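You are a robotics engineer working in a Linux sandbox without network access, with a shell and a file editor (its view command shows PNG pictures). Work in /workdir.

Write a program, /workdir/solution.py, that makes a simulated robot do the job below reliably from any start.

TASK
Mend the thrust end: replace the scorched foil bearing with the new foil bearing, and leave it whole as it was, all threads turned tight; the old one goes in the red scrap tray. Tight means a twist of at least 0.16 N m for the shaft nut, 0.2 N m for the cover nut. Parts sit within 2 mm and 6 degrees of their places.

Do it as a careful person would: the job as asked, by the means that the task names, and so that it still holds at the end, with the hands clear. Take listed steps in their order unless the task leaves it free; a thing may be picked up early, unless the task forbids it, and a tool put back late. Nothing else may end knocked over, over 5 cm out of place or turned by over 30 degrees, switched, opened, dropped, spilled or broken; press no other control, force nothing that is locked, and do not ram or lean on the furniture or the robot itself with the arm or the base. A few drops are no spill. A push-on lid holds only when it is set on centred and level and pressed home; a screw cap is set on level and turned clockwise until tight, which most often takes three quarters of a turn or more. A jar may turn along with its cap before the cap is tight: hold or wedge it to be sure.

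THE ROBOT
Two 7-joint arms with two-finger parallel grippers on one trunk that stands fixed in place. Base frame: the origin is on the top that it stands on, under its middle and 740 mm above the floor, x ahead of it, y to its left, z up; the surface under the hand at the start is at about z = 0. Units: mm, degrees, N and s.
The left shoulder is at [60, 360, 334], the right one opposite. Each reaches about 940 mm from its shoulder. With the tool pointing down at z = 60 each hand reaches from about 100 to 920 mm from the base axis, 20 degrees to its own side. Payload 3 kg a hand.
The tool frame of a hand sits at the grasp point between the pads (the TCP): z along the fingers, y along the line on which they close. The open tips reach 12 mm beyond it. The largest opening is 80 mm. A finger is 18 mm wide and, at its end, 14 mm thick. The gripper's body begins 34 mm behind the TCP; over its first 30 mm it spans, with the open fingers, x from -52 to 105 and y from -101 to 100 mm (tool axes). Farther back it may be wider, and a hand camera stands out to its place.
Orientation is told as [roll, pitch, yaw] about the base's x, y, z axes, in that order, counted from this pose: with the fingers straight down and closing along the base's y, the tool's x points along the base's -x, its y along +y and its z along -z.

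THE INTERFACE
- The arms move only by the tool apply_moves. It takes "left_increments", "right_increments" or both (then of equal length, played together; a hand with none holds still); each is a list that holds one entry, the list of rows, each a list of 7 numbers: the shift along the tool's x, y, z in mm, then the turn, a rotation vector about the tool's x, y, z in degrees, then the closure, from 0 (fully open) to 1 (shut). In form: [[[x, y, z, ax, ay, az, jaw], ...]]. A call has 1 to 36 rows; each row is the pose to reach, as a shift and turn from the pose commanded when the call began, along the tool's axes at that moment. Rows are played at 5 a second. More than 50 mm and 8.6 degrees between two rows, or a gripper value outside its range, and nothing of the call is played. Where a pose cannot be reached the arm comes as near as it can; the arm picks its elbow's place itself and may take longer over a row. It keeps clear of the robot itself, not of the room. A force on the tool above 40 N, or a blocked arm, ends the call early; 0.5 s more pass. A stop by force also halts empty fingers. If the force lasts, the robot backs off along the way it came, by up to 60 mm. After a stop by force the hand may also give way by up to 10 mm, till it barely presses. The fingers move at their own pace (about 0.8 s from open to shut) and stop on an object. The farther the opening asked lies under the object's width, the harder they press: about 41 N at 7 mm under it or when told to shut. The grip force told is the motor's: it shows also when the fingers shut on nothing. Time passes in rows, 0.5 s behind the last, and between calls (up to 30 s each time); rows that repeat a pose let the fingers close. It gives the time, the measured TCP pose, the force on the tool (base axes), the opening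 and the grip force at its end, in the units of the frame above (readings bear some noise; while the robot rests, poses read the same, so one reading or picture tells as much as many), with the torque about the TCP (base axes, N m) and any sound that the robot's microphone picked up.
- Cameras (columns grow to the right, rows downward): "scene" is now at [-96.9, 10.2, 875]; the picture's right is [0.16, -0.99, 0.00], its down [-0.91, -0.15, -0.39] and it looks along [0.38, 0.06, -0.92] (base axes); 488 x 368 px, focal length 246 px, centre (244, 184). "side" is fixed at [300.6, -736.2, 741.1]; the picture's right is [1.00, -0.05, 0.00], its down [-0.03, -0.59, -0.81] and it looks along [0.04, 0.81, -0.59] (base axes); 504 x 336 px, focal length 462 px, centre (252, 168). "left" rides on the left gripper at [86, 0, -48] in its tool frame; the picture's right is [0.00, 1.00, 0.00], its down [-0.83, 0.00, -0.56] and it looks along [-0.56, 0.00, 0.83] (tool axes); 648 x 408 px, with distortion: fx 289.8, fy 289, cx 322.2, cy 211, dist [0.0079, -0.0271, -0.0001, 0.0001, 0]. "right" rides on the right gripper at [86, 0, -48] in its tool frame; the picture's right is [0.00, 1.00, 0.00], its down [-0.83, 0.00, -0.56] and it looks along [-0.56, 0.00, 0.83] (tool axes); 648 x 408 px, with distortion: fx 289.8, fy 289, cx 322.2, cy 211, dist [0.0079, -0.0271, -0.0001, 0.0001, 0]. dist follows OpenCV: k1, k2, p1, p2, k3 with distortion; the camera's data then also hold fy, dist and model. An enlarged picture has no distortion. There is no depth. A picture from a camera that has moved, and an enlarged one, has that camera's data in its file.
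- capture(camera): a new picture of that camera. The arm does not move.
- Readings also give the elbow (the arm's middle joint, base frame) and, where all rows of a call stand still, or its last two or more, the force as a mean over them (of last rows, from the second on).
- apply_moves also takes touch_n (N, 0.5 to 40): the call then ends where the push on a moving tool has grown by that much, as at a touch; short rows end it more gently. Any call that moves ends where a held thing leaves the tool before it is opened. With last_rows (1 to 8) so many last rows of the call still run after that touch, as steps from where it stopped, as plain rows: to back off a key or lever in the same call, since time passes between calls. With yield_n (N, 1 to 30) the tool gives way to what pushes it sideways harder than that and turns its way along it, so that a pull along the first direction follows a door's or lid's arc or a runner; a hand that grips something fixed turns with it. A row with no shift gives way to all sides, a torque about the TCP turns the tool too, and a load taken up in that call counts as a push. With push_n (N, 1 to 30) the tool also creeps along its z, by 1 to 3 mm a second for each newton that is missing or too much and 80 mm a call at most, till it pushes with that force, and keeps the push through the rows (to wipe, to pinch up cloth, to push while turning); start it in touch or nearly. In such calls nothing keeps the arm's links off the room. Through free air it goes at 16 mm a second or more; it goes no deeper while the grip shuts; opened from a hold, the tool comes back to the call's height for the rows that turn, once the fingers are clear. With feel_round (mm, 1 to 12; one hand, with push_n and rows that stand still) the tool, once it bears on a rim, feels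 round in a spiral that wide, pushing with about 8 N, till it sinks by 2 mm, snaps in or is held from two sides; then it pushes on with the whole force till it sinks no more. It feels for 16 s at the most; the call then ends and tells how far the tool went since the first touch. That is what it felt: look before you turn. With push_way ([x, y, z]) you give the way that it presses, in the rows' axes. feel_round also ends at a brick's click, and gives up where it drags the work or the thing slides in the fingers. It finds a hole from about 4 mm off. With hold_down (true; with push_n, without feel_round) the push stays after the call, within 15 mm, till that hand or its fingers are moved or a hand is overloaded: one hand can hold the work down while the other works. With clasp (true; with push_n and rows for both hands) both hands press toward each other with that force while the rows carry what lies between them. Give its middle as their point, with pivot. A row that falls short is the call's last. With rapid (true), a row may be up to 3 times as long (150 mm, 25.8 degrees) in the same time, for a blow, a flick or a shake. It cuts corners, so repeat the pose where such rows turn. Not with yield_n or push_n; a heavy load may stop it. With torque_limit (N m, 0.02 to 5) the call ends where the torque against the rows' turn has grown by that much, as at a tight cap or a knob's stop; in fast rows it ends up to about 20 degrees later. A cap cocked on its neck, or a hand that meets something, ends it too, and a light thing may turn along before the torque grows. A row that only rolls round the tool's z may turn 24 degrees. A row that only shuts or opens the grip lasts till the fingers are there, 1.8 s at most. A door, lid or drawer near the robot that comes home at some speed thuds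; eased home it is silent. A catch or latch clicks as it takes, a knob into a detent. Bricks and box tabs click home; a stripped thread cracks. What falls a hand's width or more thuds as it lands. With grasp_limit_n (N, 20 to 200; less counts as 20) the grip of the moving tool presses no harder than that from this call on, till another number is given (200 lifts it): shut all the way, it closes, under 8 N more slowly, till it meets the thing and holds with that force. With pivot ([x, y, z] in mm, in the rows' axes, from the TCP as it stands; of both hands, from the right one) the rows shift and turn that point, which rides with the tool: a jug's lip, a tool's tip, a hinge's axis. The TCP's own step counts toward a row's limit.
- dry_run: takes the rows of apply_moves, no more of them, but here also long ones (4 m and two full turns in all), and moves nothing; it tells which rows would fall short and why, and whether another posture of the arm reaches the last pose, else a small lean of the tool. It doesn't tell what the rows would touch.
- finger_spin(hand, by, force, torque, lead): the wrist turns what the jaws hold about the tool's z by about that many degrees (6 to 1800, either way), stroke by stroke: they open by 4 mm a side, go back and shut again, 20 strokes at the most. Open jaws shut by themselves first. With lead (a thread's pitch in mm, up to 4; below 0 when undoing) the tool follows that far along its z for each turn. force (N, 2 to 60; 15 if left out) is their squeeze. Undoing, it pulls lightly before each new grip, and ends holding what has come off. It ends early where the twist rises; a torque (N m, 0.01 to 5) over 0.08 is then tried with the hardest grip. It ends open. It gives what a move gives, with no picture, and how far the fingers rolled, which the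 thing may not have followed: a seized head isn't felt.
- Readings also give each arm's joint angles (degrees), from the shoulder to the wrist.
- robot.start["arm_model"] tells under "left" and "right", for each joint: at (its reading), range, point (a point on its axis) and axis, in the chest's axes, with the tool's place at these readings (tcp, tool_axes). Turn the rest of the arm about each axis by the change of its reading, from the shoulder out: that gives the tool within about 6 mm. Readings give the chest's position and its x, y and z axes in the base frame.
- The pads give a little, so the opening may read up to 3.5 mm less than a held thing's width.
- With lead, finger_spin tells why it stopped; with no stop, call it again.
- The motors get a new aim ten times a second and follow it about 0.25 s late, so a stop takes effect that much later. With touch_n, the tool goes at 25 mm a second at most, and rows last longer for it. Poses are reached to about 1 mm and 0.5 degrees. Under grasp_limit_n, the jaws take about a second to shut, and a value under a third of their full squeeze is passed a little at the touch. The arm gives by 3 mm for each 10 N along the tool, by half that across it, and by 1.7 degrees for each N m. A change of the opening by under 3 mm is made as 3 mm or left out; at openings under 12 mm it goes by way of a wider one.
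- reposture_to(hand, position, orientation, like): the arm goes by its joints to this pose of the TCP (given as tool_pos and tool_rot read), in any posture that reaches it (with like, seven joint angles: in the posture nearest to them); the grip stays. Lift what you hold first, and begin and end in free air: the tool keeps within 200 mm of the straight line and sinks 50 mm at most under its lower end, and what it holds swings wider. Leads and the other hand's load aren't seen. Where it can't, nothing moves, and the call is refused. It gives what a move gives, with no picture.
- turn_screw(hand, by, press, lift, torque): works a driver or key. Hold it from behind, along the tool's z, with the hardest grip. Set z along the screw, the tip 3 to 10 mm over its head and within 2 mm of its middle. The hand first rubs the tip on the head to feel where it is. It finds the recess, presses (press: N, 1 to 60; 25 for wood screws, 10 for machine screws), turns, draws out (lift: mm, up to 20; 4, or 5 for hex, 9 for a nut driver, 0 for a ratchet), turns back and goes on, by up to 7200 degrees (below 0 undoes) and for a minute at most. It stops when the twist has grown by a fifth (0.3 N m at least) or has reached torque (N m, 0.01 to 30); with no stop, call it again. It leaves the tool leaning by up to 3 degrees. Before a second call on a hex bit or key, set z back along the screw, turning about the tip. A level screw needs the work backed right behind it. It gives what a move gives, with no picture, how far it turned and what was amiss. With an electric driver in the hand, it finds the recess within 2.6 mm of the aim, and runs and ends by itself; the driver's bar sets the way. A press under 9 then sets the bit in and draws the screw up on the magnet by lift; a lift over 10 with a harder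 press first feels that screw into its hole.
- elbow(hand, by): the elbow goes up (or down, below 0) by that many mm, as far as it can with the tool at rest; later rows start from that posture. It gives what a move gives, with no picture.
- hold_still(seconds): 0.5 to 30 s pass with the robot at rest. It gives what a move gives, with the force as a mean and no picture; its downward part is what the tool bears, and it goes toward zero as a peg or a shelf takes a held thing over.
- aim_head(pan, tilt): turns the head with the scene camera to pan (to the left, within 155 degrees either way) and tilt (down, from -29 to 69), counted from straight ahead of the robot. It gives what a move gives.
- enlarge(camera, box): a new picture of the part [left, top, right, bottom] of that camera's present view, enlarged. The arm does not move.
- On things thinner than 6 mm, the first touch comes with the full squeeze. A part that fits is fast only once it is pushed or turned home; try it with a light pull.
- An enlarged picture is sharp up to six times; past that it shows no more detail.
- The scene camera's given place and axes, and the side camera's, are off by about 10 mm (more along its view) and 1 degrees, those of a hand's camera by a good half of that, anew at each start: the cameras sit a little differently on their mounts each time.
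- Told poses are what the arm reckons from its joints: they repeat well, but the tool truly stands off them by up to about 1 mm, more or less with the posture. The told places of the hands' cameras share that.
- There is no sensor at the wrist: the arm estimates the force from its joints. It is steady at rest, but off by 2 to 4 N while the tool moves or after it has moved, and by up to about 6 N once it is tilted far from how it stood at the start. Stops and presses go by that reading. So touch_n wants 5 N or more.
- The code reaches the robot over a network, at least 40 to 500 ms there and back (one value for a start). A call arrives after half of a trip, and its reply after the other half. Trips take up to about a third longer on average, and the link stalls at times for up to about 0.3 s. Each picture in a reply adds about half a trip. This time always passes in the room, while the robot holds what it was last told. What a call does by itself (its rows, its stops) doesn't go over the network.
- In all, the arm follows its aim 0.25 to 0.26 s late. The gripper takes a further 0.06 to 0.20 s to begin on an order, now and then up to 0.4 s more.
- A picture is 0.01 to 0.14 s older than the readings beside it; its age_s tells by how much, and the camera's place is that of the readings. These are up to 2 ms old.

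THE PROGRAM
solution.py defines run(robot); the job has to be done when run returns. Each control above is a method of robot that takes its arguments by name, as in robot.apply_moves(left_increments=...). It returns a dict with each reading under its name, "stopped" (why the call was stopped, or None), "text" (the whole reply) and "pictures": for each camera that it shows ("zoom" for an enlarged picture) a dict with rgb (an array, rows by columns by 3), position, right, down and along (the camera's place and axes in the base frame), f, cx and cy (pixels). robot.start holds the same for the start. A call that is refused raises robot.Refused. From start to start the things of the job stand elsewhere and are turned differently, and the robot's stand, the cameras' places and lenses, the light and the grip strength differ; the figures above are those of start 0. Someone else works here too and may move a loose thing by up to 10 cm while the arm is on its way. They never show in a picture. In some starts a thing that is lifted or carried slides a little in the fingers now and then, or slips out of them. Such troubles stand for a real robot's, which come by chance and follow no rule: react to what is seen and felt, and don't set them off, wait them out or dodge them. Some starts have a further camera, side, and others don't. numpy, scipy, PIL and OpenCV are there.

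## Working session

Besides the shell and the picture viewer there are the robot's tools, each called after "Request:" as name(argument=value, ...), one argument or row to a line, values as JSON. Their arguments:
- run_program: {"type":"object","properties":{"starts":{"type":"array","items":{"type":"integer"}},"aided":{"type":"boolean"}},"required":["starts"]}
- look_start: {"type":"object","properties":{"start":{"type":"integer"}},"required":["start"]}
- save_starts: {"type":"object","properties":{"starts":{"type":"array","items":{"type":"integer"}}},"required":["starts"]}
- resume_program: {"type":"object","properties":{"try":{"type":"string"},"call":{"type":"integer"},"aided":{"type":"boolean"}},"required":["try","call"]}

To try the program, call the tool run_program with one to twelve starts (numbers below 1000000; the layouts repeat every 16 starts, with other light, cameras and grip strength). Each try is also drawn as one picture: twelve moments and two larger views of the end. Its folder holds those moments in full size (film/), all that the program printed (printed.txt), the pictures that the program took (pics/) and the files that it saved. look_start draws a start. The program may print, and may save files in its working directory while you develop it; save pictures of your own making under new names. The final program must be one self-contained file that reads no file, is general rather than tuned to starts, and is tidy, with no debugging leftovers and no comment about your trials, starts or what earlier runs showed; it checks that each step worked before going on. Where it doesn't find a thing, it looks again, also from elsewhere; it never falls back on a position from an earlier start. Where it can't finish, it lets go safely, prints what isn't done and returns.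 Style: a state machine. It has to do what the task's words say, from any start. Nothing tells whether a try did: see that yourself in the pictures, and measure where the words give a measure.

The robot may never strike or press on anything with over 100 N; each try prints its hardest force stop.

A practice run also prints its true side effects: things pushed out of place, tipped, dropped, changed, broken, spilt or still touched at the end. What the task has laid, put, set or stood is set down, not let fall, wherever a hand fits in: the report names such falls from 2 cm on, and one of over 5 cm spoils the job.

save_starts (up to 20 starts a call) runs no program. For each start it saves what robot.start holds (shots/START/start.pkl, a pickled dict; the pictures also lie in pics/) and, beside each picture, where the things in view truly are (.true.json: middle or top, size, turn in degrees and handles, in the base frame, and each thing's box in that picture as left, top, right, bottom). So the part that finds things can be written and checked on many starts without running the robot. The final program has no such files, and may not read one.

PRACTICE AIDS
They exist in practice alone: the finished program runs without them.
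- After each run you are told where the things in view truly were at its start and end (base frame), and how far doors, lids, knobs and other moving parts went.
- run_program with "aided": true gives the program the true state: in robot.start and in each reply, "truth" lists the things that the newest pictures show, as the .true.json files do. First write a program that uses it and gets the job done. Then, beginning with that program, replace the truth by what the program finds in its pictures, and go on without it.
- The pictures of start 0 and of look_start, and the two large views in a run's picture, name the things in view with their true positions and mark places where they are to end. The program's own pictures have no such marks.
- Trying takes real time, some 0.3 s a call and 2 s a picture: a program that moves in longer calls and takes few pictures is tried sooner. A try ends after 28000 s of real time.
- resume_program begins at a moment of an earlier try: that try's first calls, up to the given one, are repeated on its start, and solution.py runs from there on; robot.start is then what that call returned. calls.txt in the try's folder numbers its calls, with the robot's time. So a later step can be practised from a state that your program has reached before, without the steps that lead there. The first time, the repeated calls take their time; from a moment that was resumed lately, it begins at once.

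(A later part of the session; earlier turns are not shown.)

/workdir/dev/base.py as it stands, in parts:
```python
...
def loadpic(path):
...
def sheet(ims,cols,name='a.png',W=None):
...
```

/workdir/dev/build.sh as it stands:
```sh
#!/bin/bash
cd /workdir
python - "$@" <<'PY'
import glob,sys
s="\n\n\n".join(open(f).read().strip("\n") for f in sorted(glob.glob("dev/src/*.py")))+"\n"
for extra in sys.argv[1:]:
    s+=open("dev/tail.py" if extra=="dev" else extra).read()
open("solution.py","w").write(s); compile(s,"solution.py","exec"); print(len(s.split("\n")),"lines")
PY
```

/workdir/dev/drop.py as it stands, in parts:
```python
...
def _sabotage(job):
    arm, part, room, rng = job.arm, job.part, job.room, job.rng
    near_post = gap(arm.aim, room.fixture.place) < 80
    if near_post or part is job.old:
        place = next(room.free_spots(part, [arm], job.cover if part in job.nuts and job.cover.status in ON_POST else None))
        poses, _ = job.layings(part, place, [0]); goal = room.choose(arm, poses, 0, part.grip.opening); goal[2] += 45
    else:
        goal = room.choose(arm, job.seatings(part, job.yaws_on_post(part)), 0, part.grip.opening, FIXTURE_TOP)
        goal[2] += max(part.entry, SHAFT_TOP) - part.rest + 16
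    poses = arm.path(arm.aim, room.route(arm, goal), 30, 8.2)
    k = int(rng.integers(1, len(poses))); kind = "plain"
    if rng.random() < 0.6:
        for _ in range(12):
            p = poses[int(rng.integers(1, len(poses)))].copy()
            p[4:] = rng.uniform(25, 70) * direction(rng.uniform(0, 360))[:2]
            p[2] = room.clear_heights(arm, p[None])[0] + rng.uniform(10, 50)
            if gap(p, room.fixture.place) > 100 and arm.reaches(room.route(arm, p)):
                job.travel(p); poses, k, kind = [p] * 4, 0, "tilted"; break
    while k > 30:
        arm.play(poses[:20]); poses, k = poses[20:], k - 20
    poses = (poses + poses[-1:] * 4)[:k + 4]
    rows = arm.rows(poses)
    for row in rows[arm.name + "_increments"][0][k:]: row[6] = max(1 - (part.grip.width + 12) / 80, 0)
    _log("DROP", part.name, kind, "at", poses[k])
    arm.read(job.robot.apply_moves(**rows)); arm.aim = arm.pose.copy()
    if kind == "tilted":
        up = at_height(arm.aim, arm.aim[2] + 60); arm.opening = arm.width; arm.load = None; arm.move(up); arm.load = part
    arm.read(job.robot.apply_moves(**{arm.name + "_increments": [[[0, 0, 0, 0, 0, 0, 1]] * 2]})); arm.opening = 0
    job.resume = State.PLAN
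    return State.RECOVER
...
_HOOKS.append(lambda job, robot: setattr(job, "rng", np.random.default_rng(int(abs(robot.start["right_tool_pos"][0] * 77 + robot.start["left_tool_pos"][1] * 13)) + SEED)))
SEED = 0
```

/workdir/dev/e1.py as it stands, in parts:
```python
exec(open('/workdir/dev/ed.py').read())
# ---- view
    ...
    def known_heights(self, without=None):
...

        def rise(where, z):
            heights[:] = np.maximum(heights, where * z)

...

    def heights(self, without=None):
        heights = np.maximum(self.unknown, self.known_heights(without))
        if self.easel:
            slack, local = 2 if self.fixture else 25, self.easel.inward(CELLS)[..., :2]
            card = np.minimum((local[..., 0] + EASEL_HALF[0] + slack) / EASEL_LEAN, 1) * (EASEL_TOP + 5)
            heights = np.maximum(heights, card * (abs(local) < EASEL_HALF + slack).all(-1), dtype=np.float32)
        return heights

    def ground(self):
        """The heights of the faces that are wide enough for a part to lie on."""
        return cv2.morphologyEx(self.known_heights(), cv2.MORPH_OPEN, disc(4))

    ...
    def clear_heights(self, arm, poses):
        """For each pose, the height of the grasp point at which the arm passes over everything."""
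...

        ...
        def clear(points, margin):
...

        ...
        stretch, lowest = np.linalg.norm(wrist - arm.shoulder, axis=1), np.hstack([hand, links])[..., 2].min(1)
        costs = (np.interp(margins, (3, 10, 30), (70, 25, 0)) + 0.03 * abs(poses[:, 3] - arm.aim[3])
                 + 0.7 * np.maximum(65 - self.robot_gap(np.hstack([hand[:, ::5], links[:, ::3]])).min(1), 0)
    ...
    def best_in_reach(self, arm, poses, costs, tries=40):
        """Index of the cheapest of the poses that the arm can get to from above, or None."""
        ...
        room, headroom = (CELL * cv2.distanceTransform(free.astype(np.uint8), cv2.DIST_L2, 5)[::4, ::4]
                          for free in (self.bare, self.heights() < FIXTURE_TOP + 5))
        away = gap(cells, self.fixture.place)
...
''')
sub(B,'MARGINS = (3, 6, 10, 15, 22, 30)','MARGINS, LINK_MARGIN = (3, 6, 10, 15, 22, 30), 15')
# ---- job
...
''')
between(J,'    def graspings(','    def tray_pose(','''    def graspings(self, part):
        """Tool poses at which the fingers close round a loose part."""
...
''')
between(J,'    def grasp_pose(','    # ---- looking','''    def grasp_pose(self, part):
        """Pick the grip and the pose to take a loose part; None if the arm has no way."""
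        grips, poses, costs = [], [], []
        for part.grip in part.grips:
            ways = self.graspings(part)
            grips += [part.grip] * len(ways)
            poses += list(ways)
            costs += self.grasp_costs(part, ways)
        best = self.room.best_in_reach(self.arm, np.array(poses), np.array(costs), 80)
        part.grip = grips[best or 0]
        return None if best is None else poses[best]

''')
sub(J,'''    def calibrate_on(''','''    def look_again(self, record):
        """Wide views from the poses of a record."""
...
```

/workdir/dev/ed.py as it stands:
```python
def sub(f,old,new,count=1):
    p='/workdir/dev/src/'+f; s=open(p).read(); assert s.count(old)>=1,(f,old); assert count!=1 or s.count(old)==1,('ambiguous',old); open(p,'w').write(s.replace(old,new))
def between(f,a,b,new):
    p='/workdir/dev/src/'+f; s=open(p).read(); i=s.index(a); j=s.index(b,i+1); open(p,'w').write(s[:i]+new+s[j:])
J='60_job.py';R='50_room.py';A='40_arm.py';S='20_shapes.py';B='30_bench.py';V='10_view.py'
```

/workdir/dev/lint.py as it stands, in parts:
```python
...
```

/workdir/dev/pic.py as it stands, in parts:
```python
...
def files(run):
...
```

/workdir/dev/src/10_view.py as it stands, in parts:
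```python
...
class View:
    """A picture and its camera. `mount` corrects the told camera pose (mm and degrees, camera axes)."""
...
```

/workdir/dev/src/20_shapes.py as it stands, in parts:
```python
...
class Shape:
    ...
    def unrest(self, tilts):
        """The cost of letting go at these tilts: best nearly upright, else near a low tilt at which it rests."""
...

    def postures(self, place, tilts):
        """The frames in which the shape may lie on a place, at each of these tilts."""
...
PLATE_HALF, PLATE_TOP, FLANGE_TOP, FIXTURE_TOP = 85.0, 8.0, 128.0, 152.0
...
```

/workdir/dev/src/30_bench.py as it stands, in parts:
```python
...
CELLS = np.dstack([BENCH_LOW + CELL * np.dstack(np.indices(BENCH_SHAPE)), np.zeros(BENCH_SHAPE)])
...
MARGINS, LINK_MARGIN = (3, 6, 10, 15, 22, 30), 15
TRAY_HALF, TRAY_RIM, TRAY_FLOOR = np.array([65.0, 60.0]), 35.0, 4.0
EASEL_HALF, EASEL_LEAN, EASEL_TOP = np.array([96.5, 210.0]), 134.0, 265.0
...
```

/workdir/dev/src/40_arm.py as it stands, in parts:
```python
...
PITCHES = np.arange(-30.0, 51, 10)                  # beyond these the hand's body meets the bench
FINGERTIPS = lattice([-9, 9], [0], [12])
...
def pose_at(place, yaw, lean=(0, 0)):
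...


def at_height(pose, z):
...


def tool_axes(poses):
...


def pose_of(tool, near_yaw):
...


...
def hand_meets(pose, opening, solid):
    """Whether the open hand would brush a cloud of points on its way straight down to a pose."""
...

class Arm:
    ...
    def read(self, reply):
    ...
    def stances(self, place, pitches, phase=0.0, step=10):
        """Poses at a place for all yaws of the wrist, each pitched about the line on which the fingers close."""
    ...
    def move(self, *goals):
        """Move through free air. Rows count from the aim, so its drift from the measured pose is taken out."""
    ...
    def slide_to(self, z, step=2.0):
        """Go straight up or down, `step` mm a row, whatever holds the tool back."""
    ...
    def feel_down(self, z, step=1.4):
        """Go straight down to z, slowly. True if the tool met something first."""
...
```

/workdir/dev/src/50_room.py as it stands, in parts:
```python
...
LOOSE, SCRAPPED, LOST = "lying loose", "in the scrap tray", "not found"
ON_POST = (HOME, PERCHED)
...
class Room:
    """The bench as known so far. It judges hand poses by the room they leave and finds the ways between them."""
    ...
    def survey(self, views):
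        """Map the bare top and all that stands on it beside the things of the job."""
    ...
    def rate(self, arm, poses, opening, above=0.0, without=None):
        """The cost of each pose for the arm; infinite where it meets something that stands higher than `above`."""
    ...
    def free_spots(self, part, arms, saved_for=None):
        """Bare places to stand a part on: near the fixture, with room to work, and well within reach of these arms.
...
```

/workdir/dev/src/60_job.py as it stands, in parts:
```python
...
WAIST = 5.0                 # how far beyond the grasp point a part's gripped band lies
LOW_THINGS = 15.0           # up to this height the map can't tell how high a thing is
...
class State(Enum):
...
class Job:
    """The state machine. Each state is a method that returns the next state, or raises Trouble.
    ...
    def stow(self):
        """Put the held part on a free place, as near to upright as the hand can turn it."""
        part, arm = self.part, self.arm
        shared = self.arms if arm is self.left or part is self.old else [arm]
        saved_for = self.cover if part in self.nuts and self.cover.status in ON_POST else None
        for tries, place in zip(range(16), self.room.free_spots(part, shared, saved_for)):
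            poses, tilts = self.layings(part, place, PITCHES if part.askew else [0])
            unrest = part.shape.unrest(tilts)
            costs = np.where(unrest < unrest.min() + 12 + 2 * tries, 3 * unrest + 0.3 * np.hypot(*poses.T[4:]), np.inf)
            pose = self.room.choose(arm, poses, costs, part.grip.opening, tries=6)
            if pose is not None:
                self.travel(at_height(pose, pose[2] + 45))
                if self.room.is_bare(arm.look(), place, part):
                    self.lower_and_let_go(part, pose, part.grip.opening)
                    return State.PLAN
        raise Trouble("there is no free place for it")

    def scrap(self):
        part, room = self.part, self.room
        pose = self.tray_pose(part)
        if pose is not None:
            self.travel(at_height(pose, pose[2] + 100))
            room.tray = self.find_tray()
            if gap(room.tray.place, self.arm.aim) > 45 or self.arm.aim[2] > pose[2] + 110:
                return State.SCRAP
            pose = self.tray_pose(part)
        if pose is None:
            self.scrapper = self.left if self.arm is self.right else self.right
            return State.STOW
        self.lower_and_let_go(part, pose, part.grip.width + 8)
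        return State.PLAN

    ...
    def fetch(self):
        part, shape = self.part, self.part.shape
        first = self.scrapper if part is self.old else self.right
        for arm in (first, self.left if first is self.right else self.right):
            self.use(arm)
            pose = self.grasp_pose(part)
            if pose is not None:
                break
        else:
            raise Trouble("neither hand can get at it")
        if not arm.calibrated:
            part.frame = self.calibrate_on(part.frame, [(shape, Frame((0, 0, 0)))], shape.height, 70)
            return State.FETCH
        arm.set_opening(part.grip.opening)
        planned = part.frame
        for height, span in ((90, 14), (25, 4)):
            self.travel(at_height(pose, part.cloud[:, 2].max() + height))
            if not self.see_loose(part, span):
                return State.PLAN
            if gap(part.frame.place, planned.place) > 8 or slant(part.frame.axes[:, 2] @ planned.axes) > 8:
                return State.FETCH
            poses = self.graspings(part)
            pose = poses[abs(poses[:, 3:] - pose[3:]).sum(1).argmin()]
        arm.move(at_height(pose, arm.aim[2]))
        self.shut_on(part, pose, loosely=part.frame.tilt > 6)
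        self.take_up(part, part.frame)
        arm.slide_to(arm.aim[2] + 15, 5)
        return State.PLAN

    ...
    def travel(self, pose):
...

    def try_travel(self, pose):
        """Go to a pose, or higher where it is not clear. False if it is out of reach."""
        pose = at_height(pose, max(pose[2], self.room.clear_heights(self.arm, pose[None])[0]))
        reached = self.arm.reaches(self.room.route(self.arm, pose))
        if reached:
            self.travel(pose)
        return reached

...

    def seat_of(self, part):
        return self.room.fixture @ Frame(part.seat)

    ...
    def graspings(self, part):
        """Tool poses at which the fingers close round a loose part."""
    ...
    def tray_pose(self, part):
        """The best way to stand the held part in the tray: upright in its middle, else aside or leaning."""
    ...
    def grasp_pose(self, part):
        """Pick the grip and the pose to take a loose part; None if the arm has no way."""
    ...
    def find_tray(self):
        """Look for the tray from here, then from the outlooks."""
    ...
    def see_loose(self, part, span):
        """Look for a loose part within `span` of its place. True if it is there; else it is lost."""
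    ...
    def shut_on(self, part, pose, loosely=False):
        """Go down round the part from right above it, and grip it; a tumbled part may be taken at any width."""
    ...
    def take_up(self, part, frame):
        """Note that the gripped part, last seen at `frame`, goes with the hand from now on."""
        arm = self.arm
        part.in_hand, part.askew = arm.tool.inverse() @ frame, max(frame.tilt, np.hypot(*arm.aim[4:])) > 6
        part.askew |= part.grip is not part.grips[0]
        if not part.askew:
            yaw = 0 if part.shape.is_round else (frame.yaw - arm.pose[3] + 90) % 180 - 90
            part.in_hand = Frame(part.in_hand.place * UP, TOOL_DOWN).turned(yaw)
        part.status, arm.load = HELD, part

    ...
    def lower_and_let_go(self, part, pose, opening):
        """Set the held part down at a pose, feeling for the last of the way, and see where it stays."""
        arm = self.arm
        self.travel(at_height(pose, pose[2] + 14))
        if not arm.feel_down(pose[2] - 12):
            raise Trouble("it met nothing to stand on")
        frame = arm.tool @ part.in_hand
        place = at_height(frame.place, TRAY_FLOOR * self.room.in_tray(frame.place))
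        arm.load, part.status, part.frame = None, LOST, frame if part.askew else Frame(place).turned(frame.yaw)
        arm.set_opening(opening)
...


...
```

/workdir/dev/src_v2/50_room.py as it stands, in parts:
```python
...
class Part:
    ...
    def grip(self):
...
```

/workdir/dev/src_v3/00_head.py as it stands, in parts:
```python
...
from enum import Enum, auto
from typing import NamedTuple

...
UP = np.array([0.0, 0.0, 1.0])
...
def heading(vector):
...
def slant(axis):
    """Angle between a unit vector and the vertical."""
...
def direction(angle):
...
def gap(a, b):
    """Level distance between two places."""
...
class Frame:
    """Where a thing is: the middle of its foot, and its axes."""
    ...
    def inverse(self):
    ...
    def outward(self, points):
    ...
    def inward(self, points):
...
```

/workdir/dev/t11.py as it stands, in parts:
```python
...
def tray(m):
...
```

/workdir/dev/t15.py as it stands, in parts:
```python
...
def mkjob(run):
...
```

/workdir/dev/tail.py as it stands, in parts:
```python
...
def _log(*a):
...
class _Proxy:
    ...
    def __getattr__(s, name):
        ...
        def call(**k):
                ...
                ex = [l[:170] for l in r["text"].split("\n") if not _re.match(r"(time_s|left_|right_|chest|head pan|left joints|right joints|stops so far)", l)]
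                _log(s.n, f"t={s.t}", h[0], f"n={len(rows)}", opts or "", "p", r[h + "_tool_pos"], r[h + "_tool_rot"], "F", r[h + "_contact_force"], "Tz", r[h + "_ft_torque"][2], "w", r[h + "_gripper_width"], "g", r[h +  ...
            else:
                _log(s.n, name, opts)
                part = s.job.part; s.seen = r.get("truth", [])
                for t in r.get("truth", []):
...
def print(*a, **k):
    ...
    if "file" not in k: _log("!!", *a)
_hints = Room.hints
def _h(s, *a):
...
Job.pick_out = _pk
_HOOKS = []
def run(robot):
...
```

```bash
cd /workdir; cat > dev/e2.py <<'E'
exec(open('/workdir/dev/ed.py').read())
between(R,'    def heights(self, without=None):','    def ground(','''    def other_heights(self):
        """The heights of what is no part of the job: the easel and all that is unknown."""
        if self.easel is None:
            return self.unknown
        slack, local = 2 if self.fixture else 25, self.easel.inward(CELLS)[..., :2]
        card = np.minimum((local[..., 0] + EASEL_HALF[0] + slack) / EASEL_LEAN, 1) * (EASEL_TOP + 5)
        return np.maximum(self.unknown, card * (abs(local) < EASEL_HALF + slack).all(-1), dtype=np.float32)

    def heights(self, without=None):
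        return np.maximum(self.other_heights(), self.known_heights(without))

''')
sub(R,'self.heights() < FIXTURE_TOP + 5))','self.other_heights() < 45))')
p='/workdir/dev/tail.py'; s=open(p).read()
i=s.index('_hints = Room.hints'); j=s.index('_HOOKS = []')
s=s[:i]+'''_peaks = peaks
def peaks(scores, spacing, count):
    r = _peaks(scores, spacing, count); _log("      peaks", *(f"({p[0]:.0f},{p[1]:.0f})={v:.2f}" for p, v in r)); return r
def _truth(s, part, mid):
    word = {"scorched bearing": "scorched", "new bearing": "new foil"}.get(part.name, part.name.replace("right ", "").replace("left ", ""))
    ts = [t for t in s.robot.seen if word in t["name"] and (word != "cover" or "nut" not in t["name"])]
    return min(ts, key=lambda t: gap(t["centre"], mid)) if ts else None
_search = Job.search
def _se(s):
    r = _search(s); part = s.part
    mid = part.frame.outward(part.shape.middle); t = _truth(s, part, mid)
    _log(f"LIES {part.name.split()[0][:5]}({mid[0]:.0f},{mid[1]:.0f},{mid[2]:.0f})t{part.frame.tilt:.0f}" + ("P" if part.status in ON_POST else "") + ("?" if t is None else "" if np.linalg.norm(t["centre"] - mid) < 3.5 and abs(t["tilt"] - part.frame.tilt) < 8 else f"WRONG{t['centre']}t{t['tilt']}"))
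    return r
Job.search = _se
_examine = Job.examine
def _ex(s, part, place):
    _log("   examine", place); f, sc = _examine(s, part, place); mid = f.outward(part.shape.middle); t = _truth(s, part, mid)
    _log(f"   EXAM {part.name.split()[-1]} {sc:.2f}", "true" if t is not None and np.linalg.norm(t["centre"] - mid) < 5 else "false", mid, round(f.tilt)); return f, sc
Job.examine = _ex
_grasp = Job.grasp_pose
def _gp(s, part):
    t = _time.process_time(); p = _grasp(s, part); _log("   GRASP", s.arm.name, p, tuple(part.grip), f"{_time.process_time() - t:.1f}s"); return p
Job.grasp_pose = _gp
'''+s[j:]
s=s.replace('''"g", r[h + "_grip_force"], ex or "")''','''"g", r[h + "_grip_force"], ex or "", "q", [round(v) for v in r[h + "_joint angles"]])''')
s=s.replace('''part = s.job.part; s.seen = r.get("truth", [])''','''part = s.job.part; s.seen = r.get("truth", []) + [t for t in s.seen if t["name"] not in [u["name"] for u in r.get("truth", [])]]''')
open(p,'w').write(s)
p='/workdir/dev/drop.py'; s=open(p).read(); s=s.replace('if rng.random() < 0.6:','if rng.random() < TILTED:').replace('SEED = 0','SEED, TILTED = 1, 0.0'); open(p,'w').write(s)
E
python dev/e2.py; cat > dev/t18.py <<'E'
exec(open('/workdir/dev/t15.py').read().split("if __name__")[0])
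def remap(run):
    j=mkjob(run); m=files(run); c=[k for k in m if m[k].endswith('_right.png')][:5]
    d=glob.glob(f'/workdir/runs/{run}')[0]; mount=pickle.load(open(d+'/room.pkl','rb'))['mount']
    j.room.survey([View(loadpic(m[k][:-4]),mount) for k in c]); return j
if __name__=='__main__':
  rng=np.random.default_rng(0)
  for run in sys.argv[1:]:
    j=remap(run); R=j.room; j.right.aim=pose_at((400,-200,300),60); j.left.aim=pose_at((400,200,300),-60); out=[]
    for p in j.strip_order[:5]:
        pl=next(R.free_spots(p,[j.right],j.cover if p in j.nuts else None)); p.frame=Frame(pl); p.status=LOOSE; out.append(f'{p.name.split()[0]}{pl[:2].astype(int)}')
    j.runner.askew=True; print(run,*out,'askew',next(R.free_spots(j.runner,[j.right]))[:2]); j.runner.askew=False
    for where in ('easel','housing','plate','tray'):
      res=[]
      for p in (j.nuts[0],j.runner,j.new,j.cover):
        keep=p.frame
        for tilt in p.shape.tilts:
            fs=p.shape.postures(np.zeros(3),[tilt]); f=fs[rng.integers(len(fs))]; pts=f.outward(p.shape.points)
            if where=='easel': n=-R.easel.axes[:,0]; base=R.easel.outward([-EASEL_HALF[0],rng.uniform(-150,150),0]); z=0
            elif where=='housing':
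                if p is not j.nuts[0]: continue
                n=direction(rng.uniform(0,360)); base=R.fixture.place+62*n; z=8
            elif where=='plate': n=direction(90.*rng.integers(4)); base=R.fixture.place+85*n+np.cross(n,UP)*rng.uniform(-60,60); z=0
            else: n=R.fixture.place-R.tray.place; k=abs(n@R.tray.axes[:,:2]).argmax(); n=R.tray.axes[:,k]*np.sign(n@R.tray.axes[:,k]); base=R.tray.place+n*TRAY_HALF[k]; z=0
            p.frame=Frame(f.place+base+n*(0.5-(pts@n).min())+z*UP,f.axes); o='--'
            for j.arm in j.arms:
                pose=j.grasp_pose(p)
                if pose is not None:
                    skew=abs(p.frame.axes[:,2]@tool_axes(pose)[:,1]); o=f'{j.arm.name[0]}{np.hypot(*pose[4:]):.0f}'+('s' if skew>.36 else ''); break
            res.append(f'{p.name.split()[-1][:3]}{tilt}:{o}')
        p.frame=keep
      print('   ',where,*res)
E
time python dev/t18.py 024_start14 024_start7 024_start13
```

```text
024_start14 right[370 160] left[190 110] cover[ 370 -200] shaft[430 -60] runner[ 410 -340] askew [ 500. -440.]
    easel nut0:-- nut50:-- nut90:-- nut180:-- run0:-- run135:r0s run180:r10 bea0:r0 bea65:-- bea90:-- bea180:-- cov0:r0 cov88:r0 cov135:r0 cov180:r30
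    housing nut0:-- nut50:-- nut90:-- nut180:--
    plate nut0:r20 nut50:-- nut90:-- nut180:r10 run0:r10 run135:r20 run180:-- bea0:r0 bea65:r50 bea90:r10 bea180:l10 cov0:r0 cov88:r50 cov135:r10 cov180:r20
    tray nut0:-- nut50:-- nut90:-- nut180:-- run0:r0 run135:r30s run180:r10 bea0:r0 bea65:r20 bea90:r30 bea180:r10 cov0:r0 cov88:r50 cov135:r10 cov180:r50
024_start7 right[270 130] left[340 150] cover[ 440 -420] shaft[200 110] runner[ 370 -300] askew [ 610. -450.]
    easel nut0:-- nut50:-- nut90:-- nut180:-- run0:l0 run135:-- run180:r10 bea0:-- bea65:r0s bea90:r10s bea180:-- cov0:r0 cov88:-- cov135:r20 cov180:r30
    housing nut0:-- nut50:-- nut90:-- nut180:--
    plate nut0:-- nut50:r30s nut90:-- nut180:-- run0:r50 run135:-- run180:r0 bea0:r0 bea65:-- bea90:r20 bea180:r50 cov0:r0 cov88:r50 cov135:r0 cov180:r30
    tray nut0:-- nut50:-- nut90:-- nut180:-- run0:r0 run135:r10 run180:r10 bea0:r0 bea65:r10 bea90:r0 bea180:r10 cov0:r0 cov88:r20 cov135:r50 cov180:r30
024_start13 right[230 110] left[340  90] cover[ 360 -200] shaft[390 150] runner[470 120] askew [ 480. -520.]
    easel nut0:r30 nut50:-- nut90:-- nut180:-- run0:-- run135:r10 run180:r0 bea0:r0 bea65:r10 bea90:r0 bea180:-- cov0:r0 cov88:r0 cov135:r20 cov180:r0
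    housing nut0:-- nut50:-- nut90:-- nut180:--
    plate nut0:r30 nut50:-- nut90:r20 nut180:r40 run0:r20 run135:r30 run180:r50 bea0:r0 bea65:r10 bea90:r30 bea180:-- cov0:r0 cov88:r50 cov135:r50 cov180:r30
    tray nut0:-- nut50:-- nut90:r0s nut180:-- run0:r0 run135:r0 run180:r20 bea0:r0 bea65:r40s bea90:r20 bea180:r10 cov0:r0 cov88:r40 cov135:r0 cov180:r50
real	2m31.981s
user	2m34.139s
sys	0m1.492s
```

```bash
cd /workdir; ls runs | head -30 | tr '\n' ' '; ls runs/024_start14/film | tr '\n' ' '; python - <<'E'
exec(open('/workdir/dev/base.py').read())
run='024_start14'; m=files(run); ks=sorted(m)
c=[k for k in ks if m[k].endswith('_right.png')]
print(c)
ims=[cv2.imread(m[k]) for k in c[5:11]]+[cv2.imread(m[k]) for k in ks[-3:]]
sheet(ims,3,W=600)
E
```

```text
002_start1 003_start0 004_start0 005_start0 006_start0 007_start0 008_start0 009_start0 010_start0 011_start0 012_start0 013_start0 014_start0 014_start1 014_start2 015_start0 015_start11 015_start13 015_start14 015_start15 015_start6 015_start7 015_start8 017_start0 018_start18 018_start20 018_start21 018_start22 018_start23 018_start27 00_0s.png 01_28s.png 02_77s.png 03_106s.png 04_160s.png 05_205s.png 06_300s.png 07_378s.png 08_520s.png 09_644s.png 10_847s.png 11_938s.png [4, 7, 10, 13, 16, 71, 112, 127, 188, 203, 219, 282, 417, 434, 449, 463, 477]
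```

View /workdir/pics/a.png

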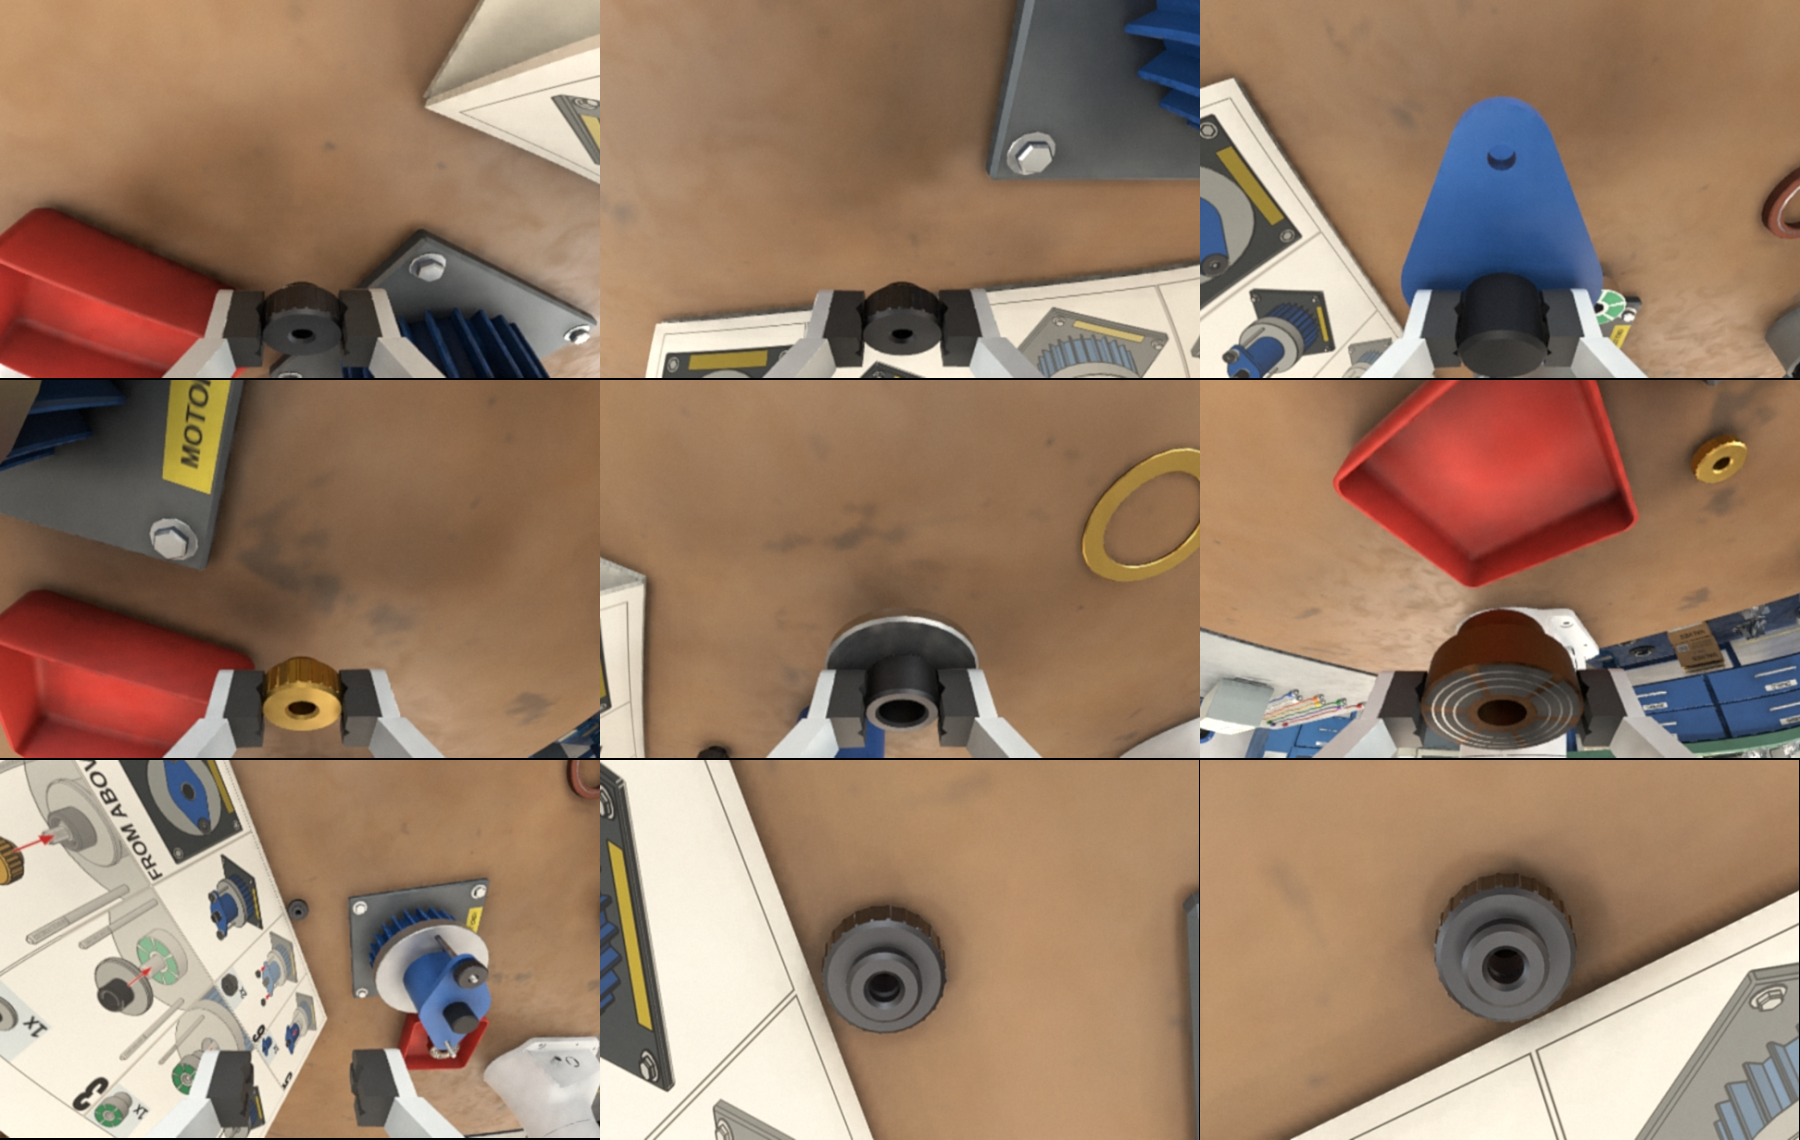

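View /workdir/runs/024_start14/film/11_938s.png

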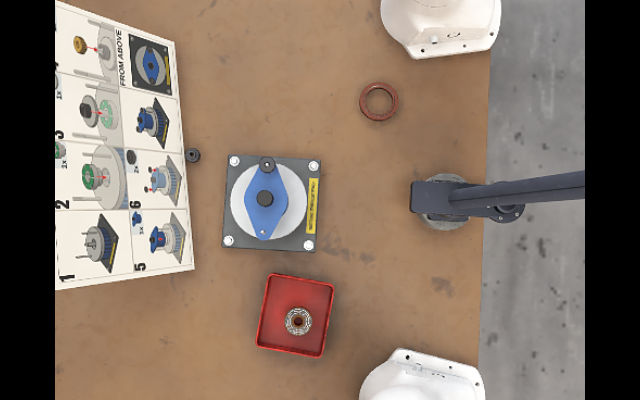

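```bash
cd /workdir; cat > dev/e3.py <<'E'
exec(open('/workdir/dev/ed.py').read())
sub(B,'MARGINS, LINK_MARGIN = (3, 6, 10, 15, 22, 30), 15','MARGINS, LINK_MARGIN = (1, 3, 6, 10, 15, 22, 30), 15')
sub(R,'np.interp(margins, (3, 10, 30), (70, 25, 0))','np.interp(margins, (1, 3, 10, 30), (200, 70, 25, 0))')
between(J,'        planned = part.frame\n','        self.take_up(part, part.frame)\n        arm.slide_to(arm.aim[2] + 15','''        planned, grasp = part.frame, part.frame.inverse() @ Frame(pose[:3], tool_axes(pose))
        for more, span in ((60, 14), (0, 4)):
            self.hover(pose, more)
            if not self.see_loose(part, span):
                return State.PLAN
            if gap(part.frame.place, planned.place) > 8 or slant(part.frame.axes[:, 2] @ planned.axes) > 8:
                return State.FETCH
            pose = pose_of(part.frame @ grasp, pose[3])
        arm.move(at_height(pose, arm.aim[2]))
        self.shut_on(part, pose, loosely=part.frame.tilt > 6 or abs(grasp.place @ grasp.axes)[0] > 3)
''')
sub(J,'''    def try_travel(self, pose):
        """Go to a pose, or higher where it is not clear. False if it is out of reach."""
        pose = at_height(pose, max(pose[2], self.room.clear_heights(self.arm, pose[None])[0]))
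''','''    def cleared(self, pose):
        """The pose, raised as far as it takes to be well clear of everything."""
        return at_height(pose, max(pose[2], self.room.clear_heights(self.arm, pose[None])[0]))

    def hover(self, pose, more=0.0):
        self.travel(self.cleared(pose) + [0, 0, more, 0, 0, 0])

    def try_travel(self, pose):
        """Go to a pose, or higher where it is not clear. False if it is out of reach."""
        pose = self.cleared(pose)
''')
between(J,'    def rise(','    def seat_of(','''    def rise(self, more=1.0):
        self.arm.slide_to(self.cleared(self.arm.aim)[2] + more, 12)

''')
sub(J,'''                self.travel(at_height(pose, pose[2] + 45))
''','''                self.hover(pose, 27)
''')
sub(J,'''        self.travel(at_height(pose, pose[2] + 14))
        if not arm.feel_down(pose[2] - 12):''','''        self.hover(pose)
        if not arm.feel_down(pose[2] - 12):''')
sub(J,'''            self.travel(at_height(pose, pose[2] + 100))
            room.tray = self.find_tray()
            if gap(room.tray.place, self.arm.aim) > 45 or self.arm.aim[2] > pose[2] + 110:''','''            self.hover(pose, 50)
            lookout, room.tray = self.arm.aim, self.find_tray()
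            if gap(room.tray.place, lookout) > 45 or self.arm.aim is not lookout:''')
between(J,'    def graspings(','    def tray_pose(','''    def graspings(self, part, offset):
        """Tool poses at which the fingers close round a loose part, off its middle by an offset along the pads."""
        band = part.frame.outward((part.grip.height - WAIST) * UP)
        poses = self.arm.stances(band, PITCHES, heading(part.frame.axes[:, 2]), 5)
        axes = tool_axes(poses)
        poses[:, :3] += axes @ [offset, 0, -WAIST]
        poses[:, 2] = np.maximum(poses[:, 2], part.floor + 1.2 - (FINGERTIPS @ axes[:, 2].T).min(0))
        return poses

    def grasp_costs(self, part, poses, plain):
        """How far each grasp is from square on the part, from one that can stand it upright, and from having room."""
        arm, axis = self.arm, part.frame.axes[:, 2] @ tool_axes(poses)
        tilts = slant(axis @ tool_axes(arm.stances(poses[0, :3], PITCHES)[:len(PITCHES)]).transpose(0, 2, 1))
        lean, skew = np.hypot(*poses.T[4:]), abs(axis[:, 1])
        costs = 2 * part.shape.unrest(tilts).min(0) + 0.5 * lean + 230 * skew + 300 * (skew > 0.36)
        if part.frame.tilt < 6:
            costs += 150 * ((lean > 0) | (not plain))
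            costs += 0 if part.shape.is_round else abs((poses[:, 3] - part.frame.yaw + 90) % 180 - 90)
        costs += np.min([self.room.rate(arm, poses, part.grip.opening, part.floor + low, part) + 12 * low
                         for low in (0, LOW_THINGS)], 0)
        solid = part.frame.outward(part.shape.solid)
        return np.array([np.inf if np.isinf(cost) or hand_meets(pose, part.grip.opening, solid) else cost
                         for pose, cost in zip(poses, costs)])

''')
between(J,'    def grasp_pose(','    # ---- looking','''    def grasp_pose(self, part):
        """Pick the grip and the pose to take a loose part; None if the arm has no way."""
        ways = []
        for offset, part.grip in product((0, -6, 6), part.grips):
            if not ways or min(cost for _, _, cost in ways) > 100:
                poses = self.graspings(part, offset)
                costs = self.grasp_costs(part, poses, not ways) + 25 * abs(offset)
                ways += zip([part.grip] * len(poses), poses, costs)
        grips, poses, costs = zip(*ways)
        best = self.room.best_in_reach(self.arm, np.array(poses), np.array(costs), 80)
        part.grip = grips[best or 0]
        return None if best is None else poses[best]

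''')
sub('00_head.py','from typing','from itertools import product\nfrom typing')
sub(J,'''        part.askew |= part.grip is not part.grips[0]
''','''        part.askew |= part.grip is not part.grips[0] or gap(part.in_hand.place, (0, 0)) > 4
''')
E
python dev/e3.py && dev/build.sh && python dev/lint.py | grep -v "^attrs\|^unused"; time python dev/t18.py 024_start14 024_start7 024_start13
```

```text
1671 lines
undefined set()
long []
024_start14 right[370 160] left[190 110] cover[ 370 -200] shaft[430 -60] runner[ 410 -340] askew [ 500. -440.]
    easel nut0:l10 nut50:-- nut90:r10s nut180:-- run0:-- run135:r0s run180:r10 bea0:r0 bea65:-- bea90:r0 bea180:r0 cov0:r0 cov88:r0 cov135:r0 cov180:r30
    housing nut0:-- nut50:r30 nut90:-- nut180:r30
    plate nut0:r20 nut50:-- nut90:-- nut180:r10 run0:r10 run135:r20 run180:r20 bea0:r0 bea65:r50 bea90:r10 bea180:r10 cov0:r0 cov88:r50 cov135:r10 cov180:r20
    tray nut0:r0 nut50:r0 nut90:r0s nut180:r10 run0:r0 run135:r30s run180:r0 bea0:r0 bea65:r20 bea90:r30 bea180:r0 cov0:r0 cov88:r50 cov135:r10 cov180:r50
024_start7 right[270 130] left[340 150] cover[ 440 -420] shaft[200 110] runner[ 370 -300] askew [ 610. -450.]
    easel nut0:-- nut50:-- nut90:r10s nut180:-- run0:r10 run135:-- run180:r10 bea0:r0 bea65:r0s bea90:r10s bea180:-- cov0:r0 cov88:-- cov135:r20 cov180:r30
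    housing nut0:r20 nut50:r20 nut90:r30 nut180:r30
    plate nut0:r20 nut50:r30 nut90:-- nut180:-- run0:r50 run135:-- run180:r0 bea0:r0 bea65:-- bea90:r20 bea180:r50 cov0:r0 cov88:r50 cov135:r0 cov180:r30
    tray nut0:r0 nut50:r10 nut90:r10s nut180:r10 run0:r0 run135:r40 run180:r10 bea0:r0 bea65:r10 bea90:r10 bea180:r10 cov0:r0 cov88:r20 cov135:r50 cov180:r30
024_start13 right[230 110] left[340  90] cover[ 360 -200] shaft[390 150] runner[470 120] askew [ 480. -520.]
    easel nut0:r30 nut50:-- nut90:r10 nut180:-- run0:r0 run135:r10 run180:r0 bea0:r0 bea65:r10 bea90:r10 bea180:r0 cov0:r0 cov88:r0 cov135:r20 cov180:r0
    housing nut0:r30 nut50:r20s nut90:r30s nut180:r30
    plate nut0:r30 nut50:-- nut90:r20 nut180:r40 run0:r20 run135:r30 run180:r30 bea0:r0 bea65:r10 bea90:r30 bea180:-- cov0:r0 cov88:r50 cov135:r50 cov180:r30
    tray nut0:r0 nut50:r10 nut90:r0s nut180:r0 run0:r0 run135:r0 run180:r20 bea0:r0 bea65:r40s bea90:r20 bea180:r10 cov0:r0 cov88:r40 cov135:r0 cov180:r50
real	6m11.346s
user	6m10.508s
sys	0m1.869s
```

```bash
cd /workdir
dev/build.sh dev dev/drop.py; cat dev/drops.py
```

```text
1813 lines
import sys,glob,re
for d in sorted(glob.glob(f'/workdir/runs/{sys.argv[1]}_start*'),key=lambda x:int(x.split('start')[1])):
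    L=open(d+'/log.txt').read().split('\n'); n=0; print('#',d.split('/')[-1]); cur=None; out=[]
    for l in L:
        m=re.match(r'(\d+) ',l)
        if m: n=int(m[1])
        if l.startswith('DROP'): out.append(f'\n [{n}] '+re.sub(r' at .*','',l[5:])+':')
        elif l.startswith('!!'): out.append(f'\n    !{n} '+l[3:90])
        elif l.startswith('LIES') and out: out.append(' '+l[5:])
    print(''.join(out).lstrip('\n'))
```

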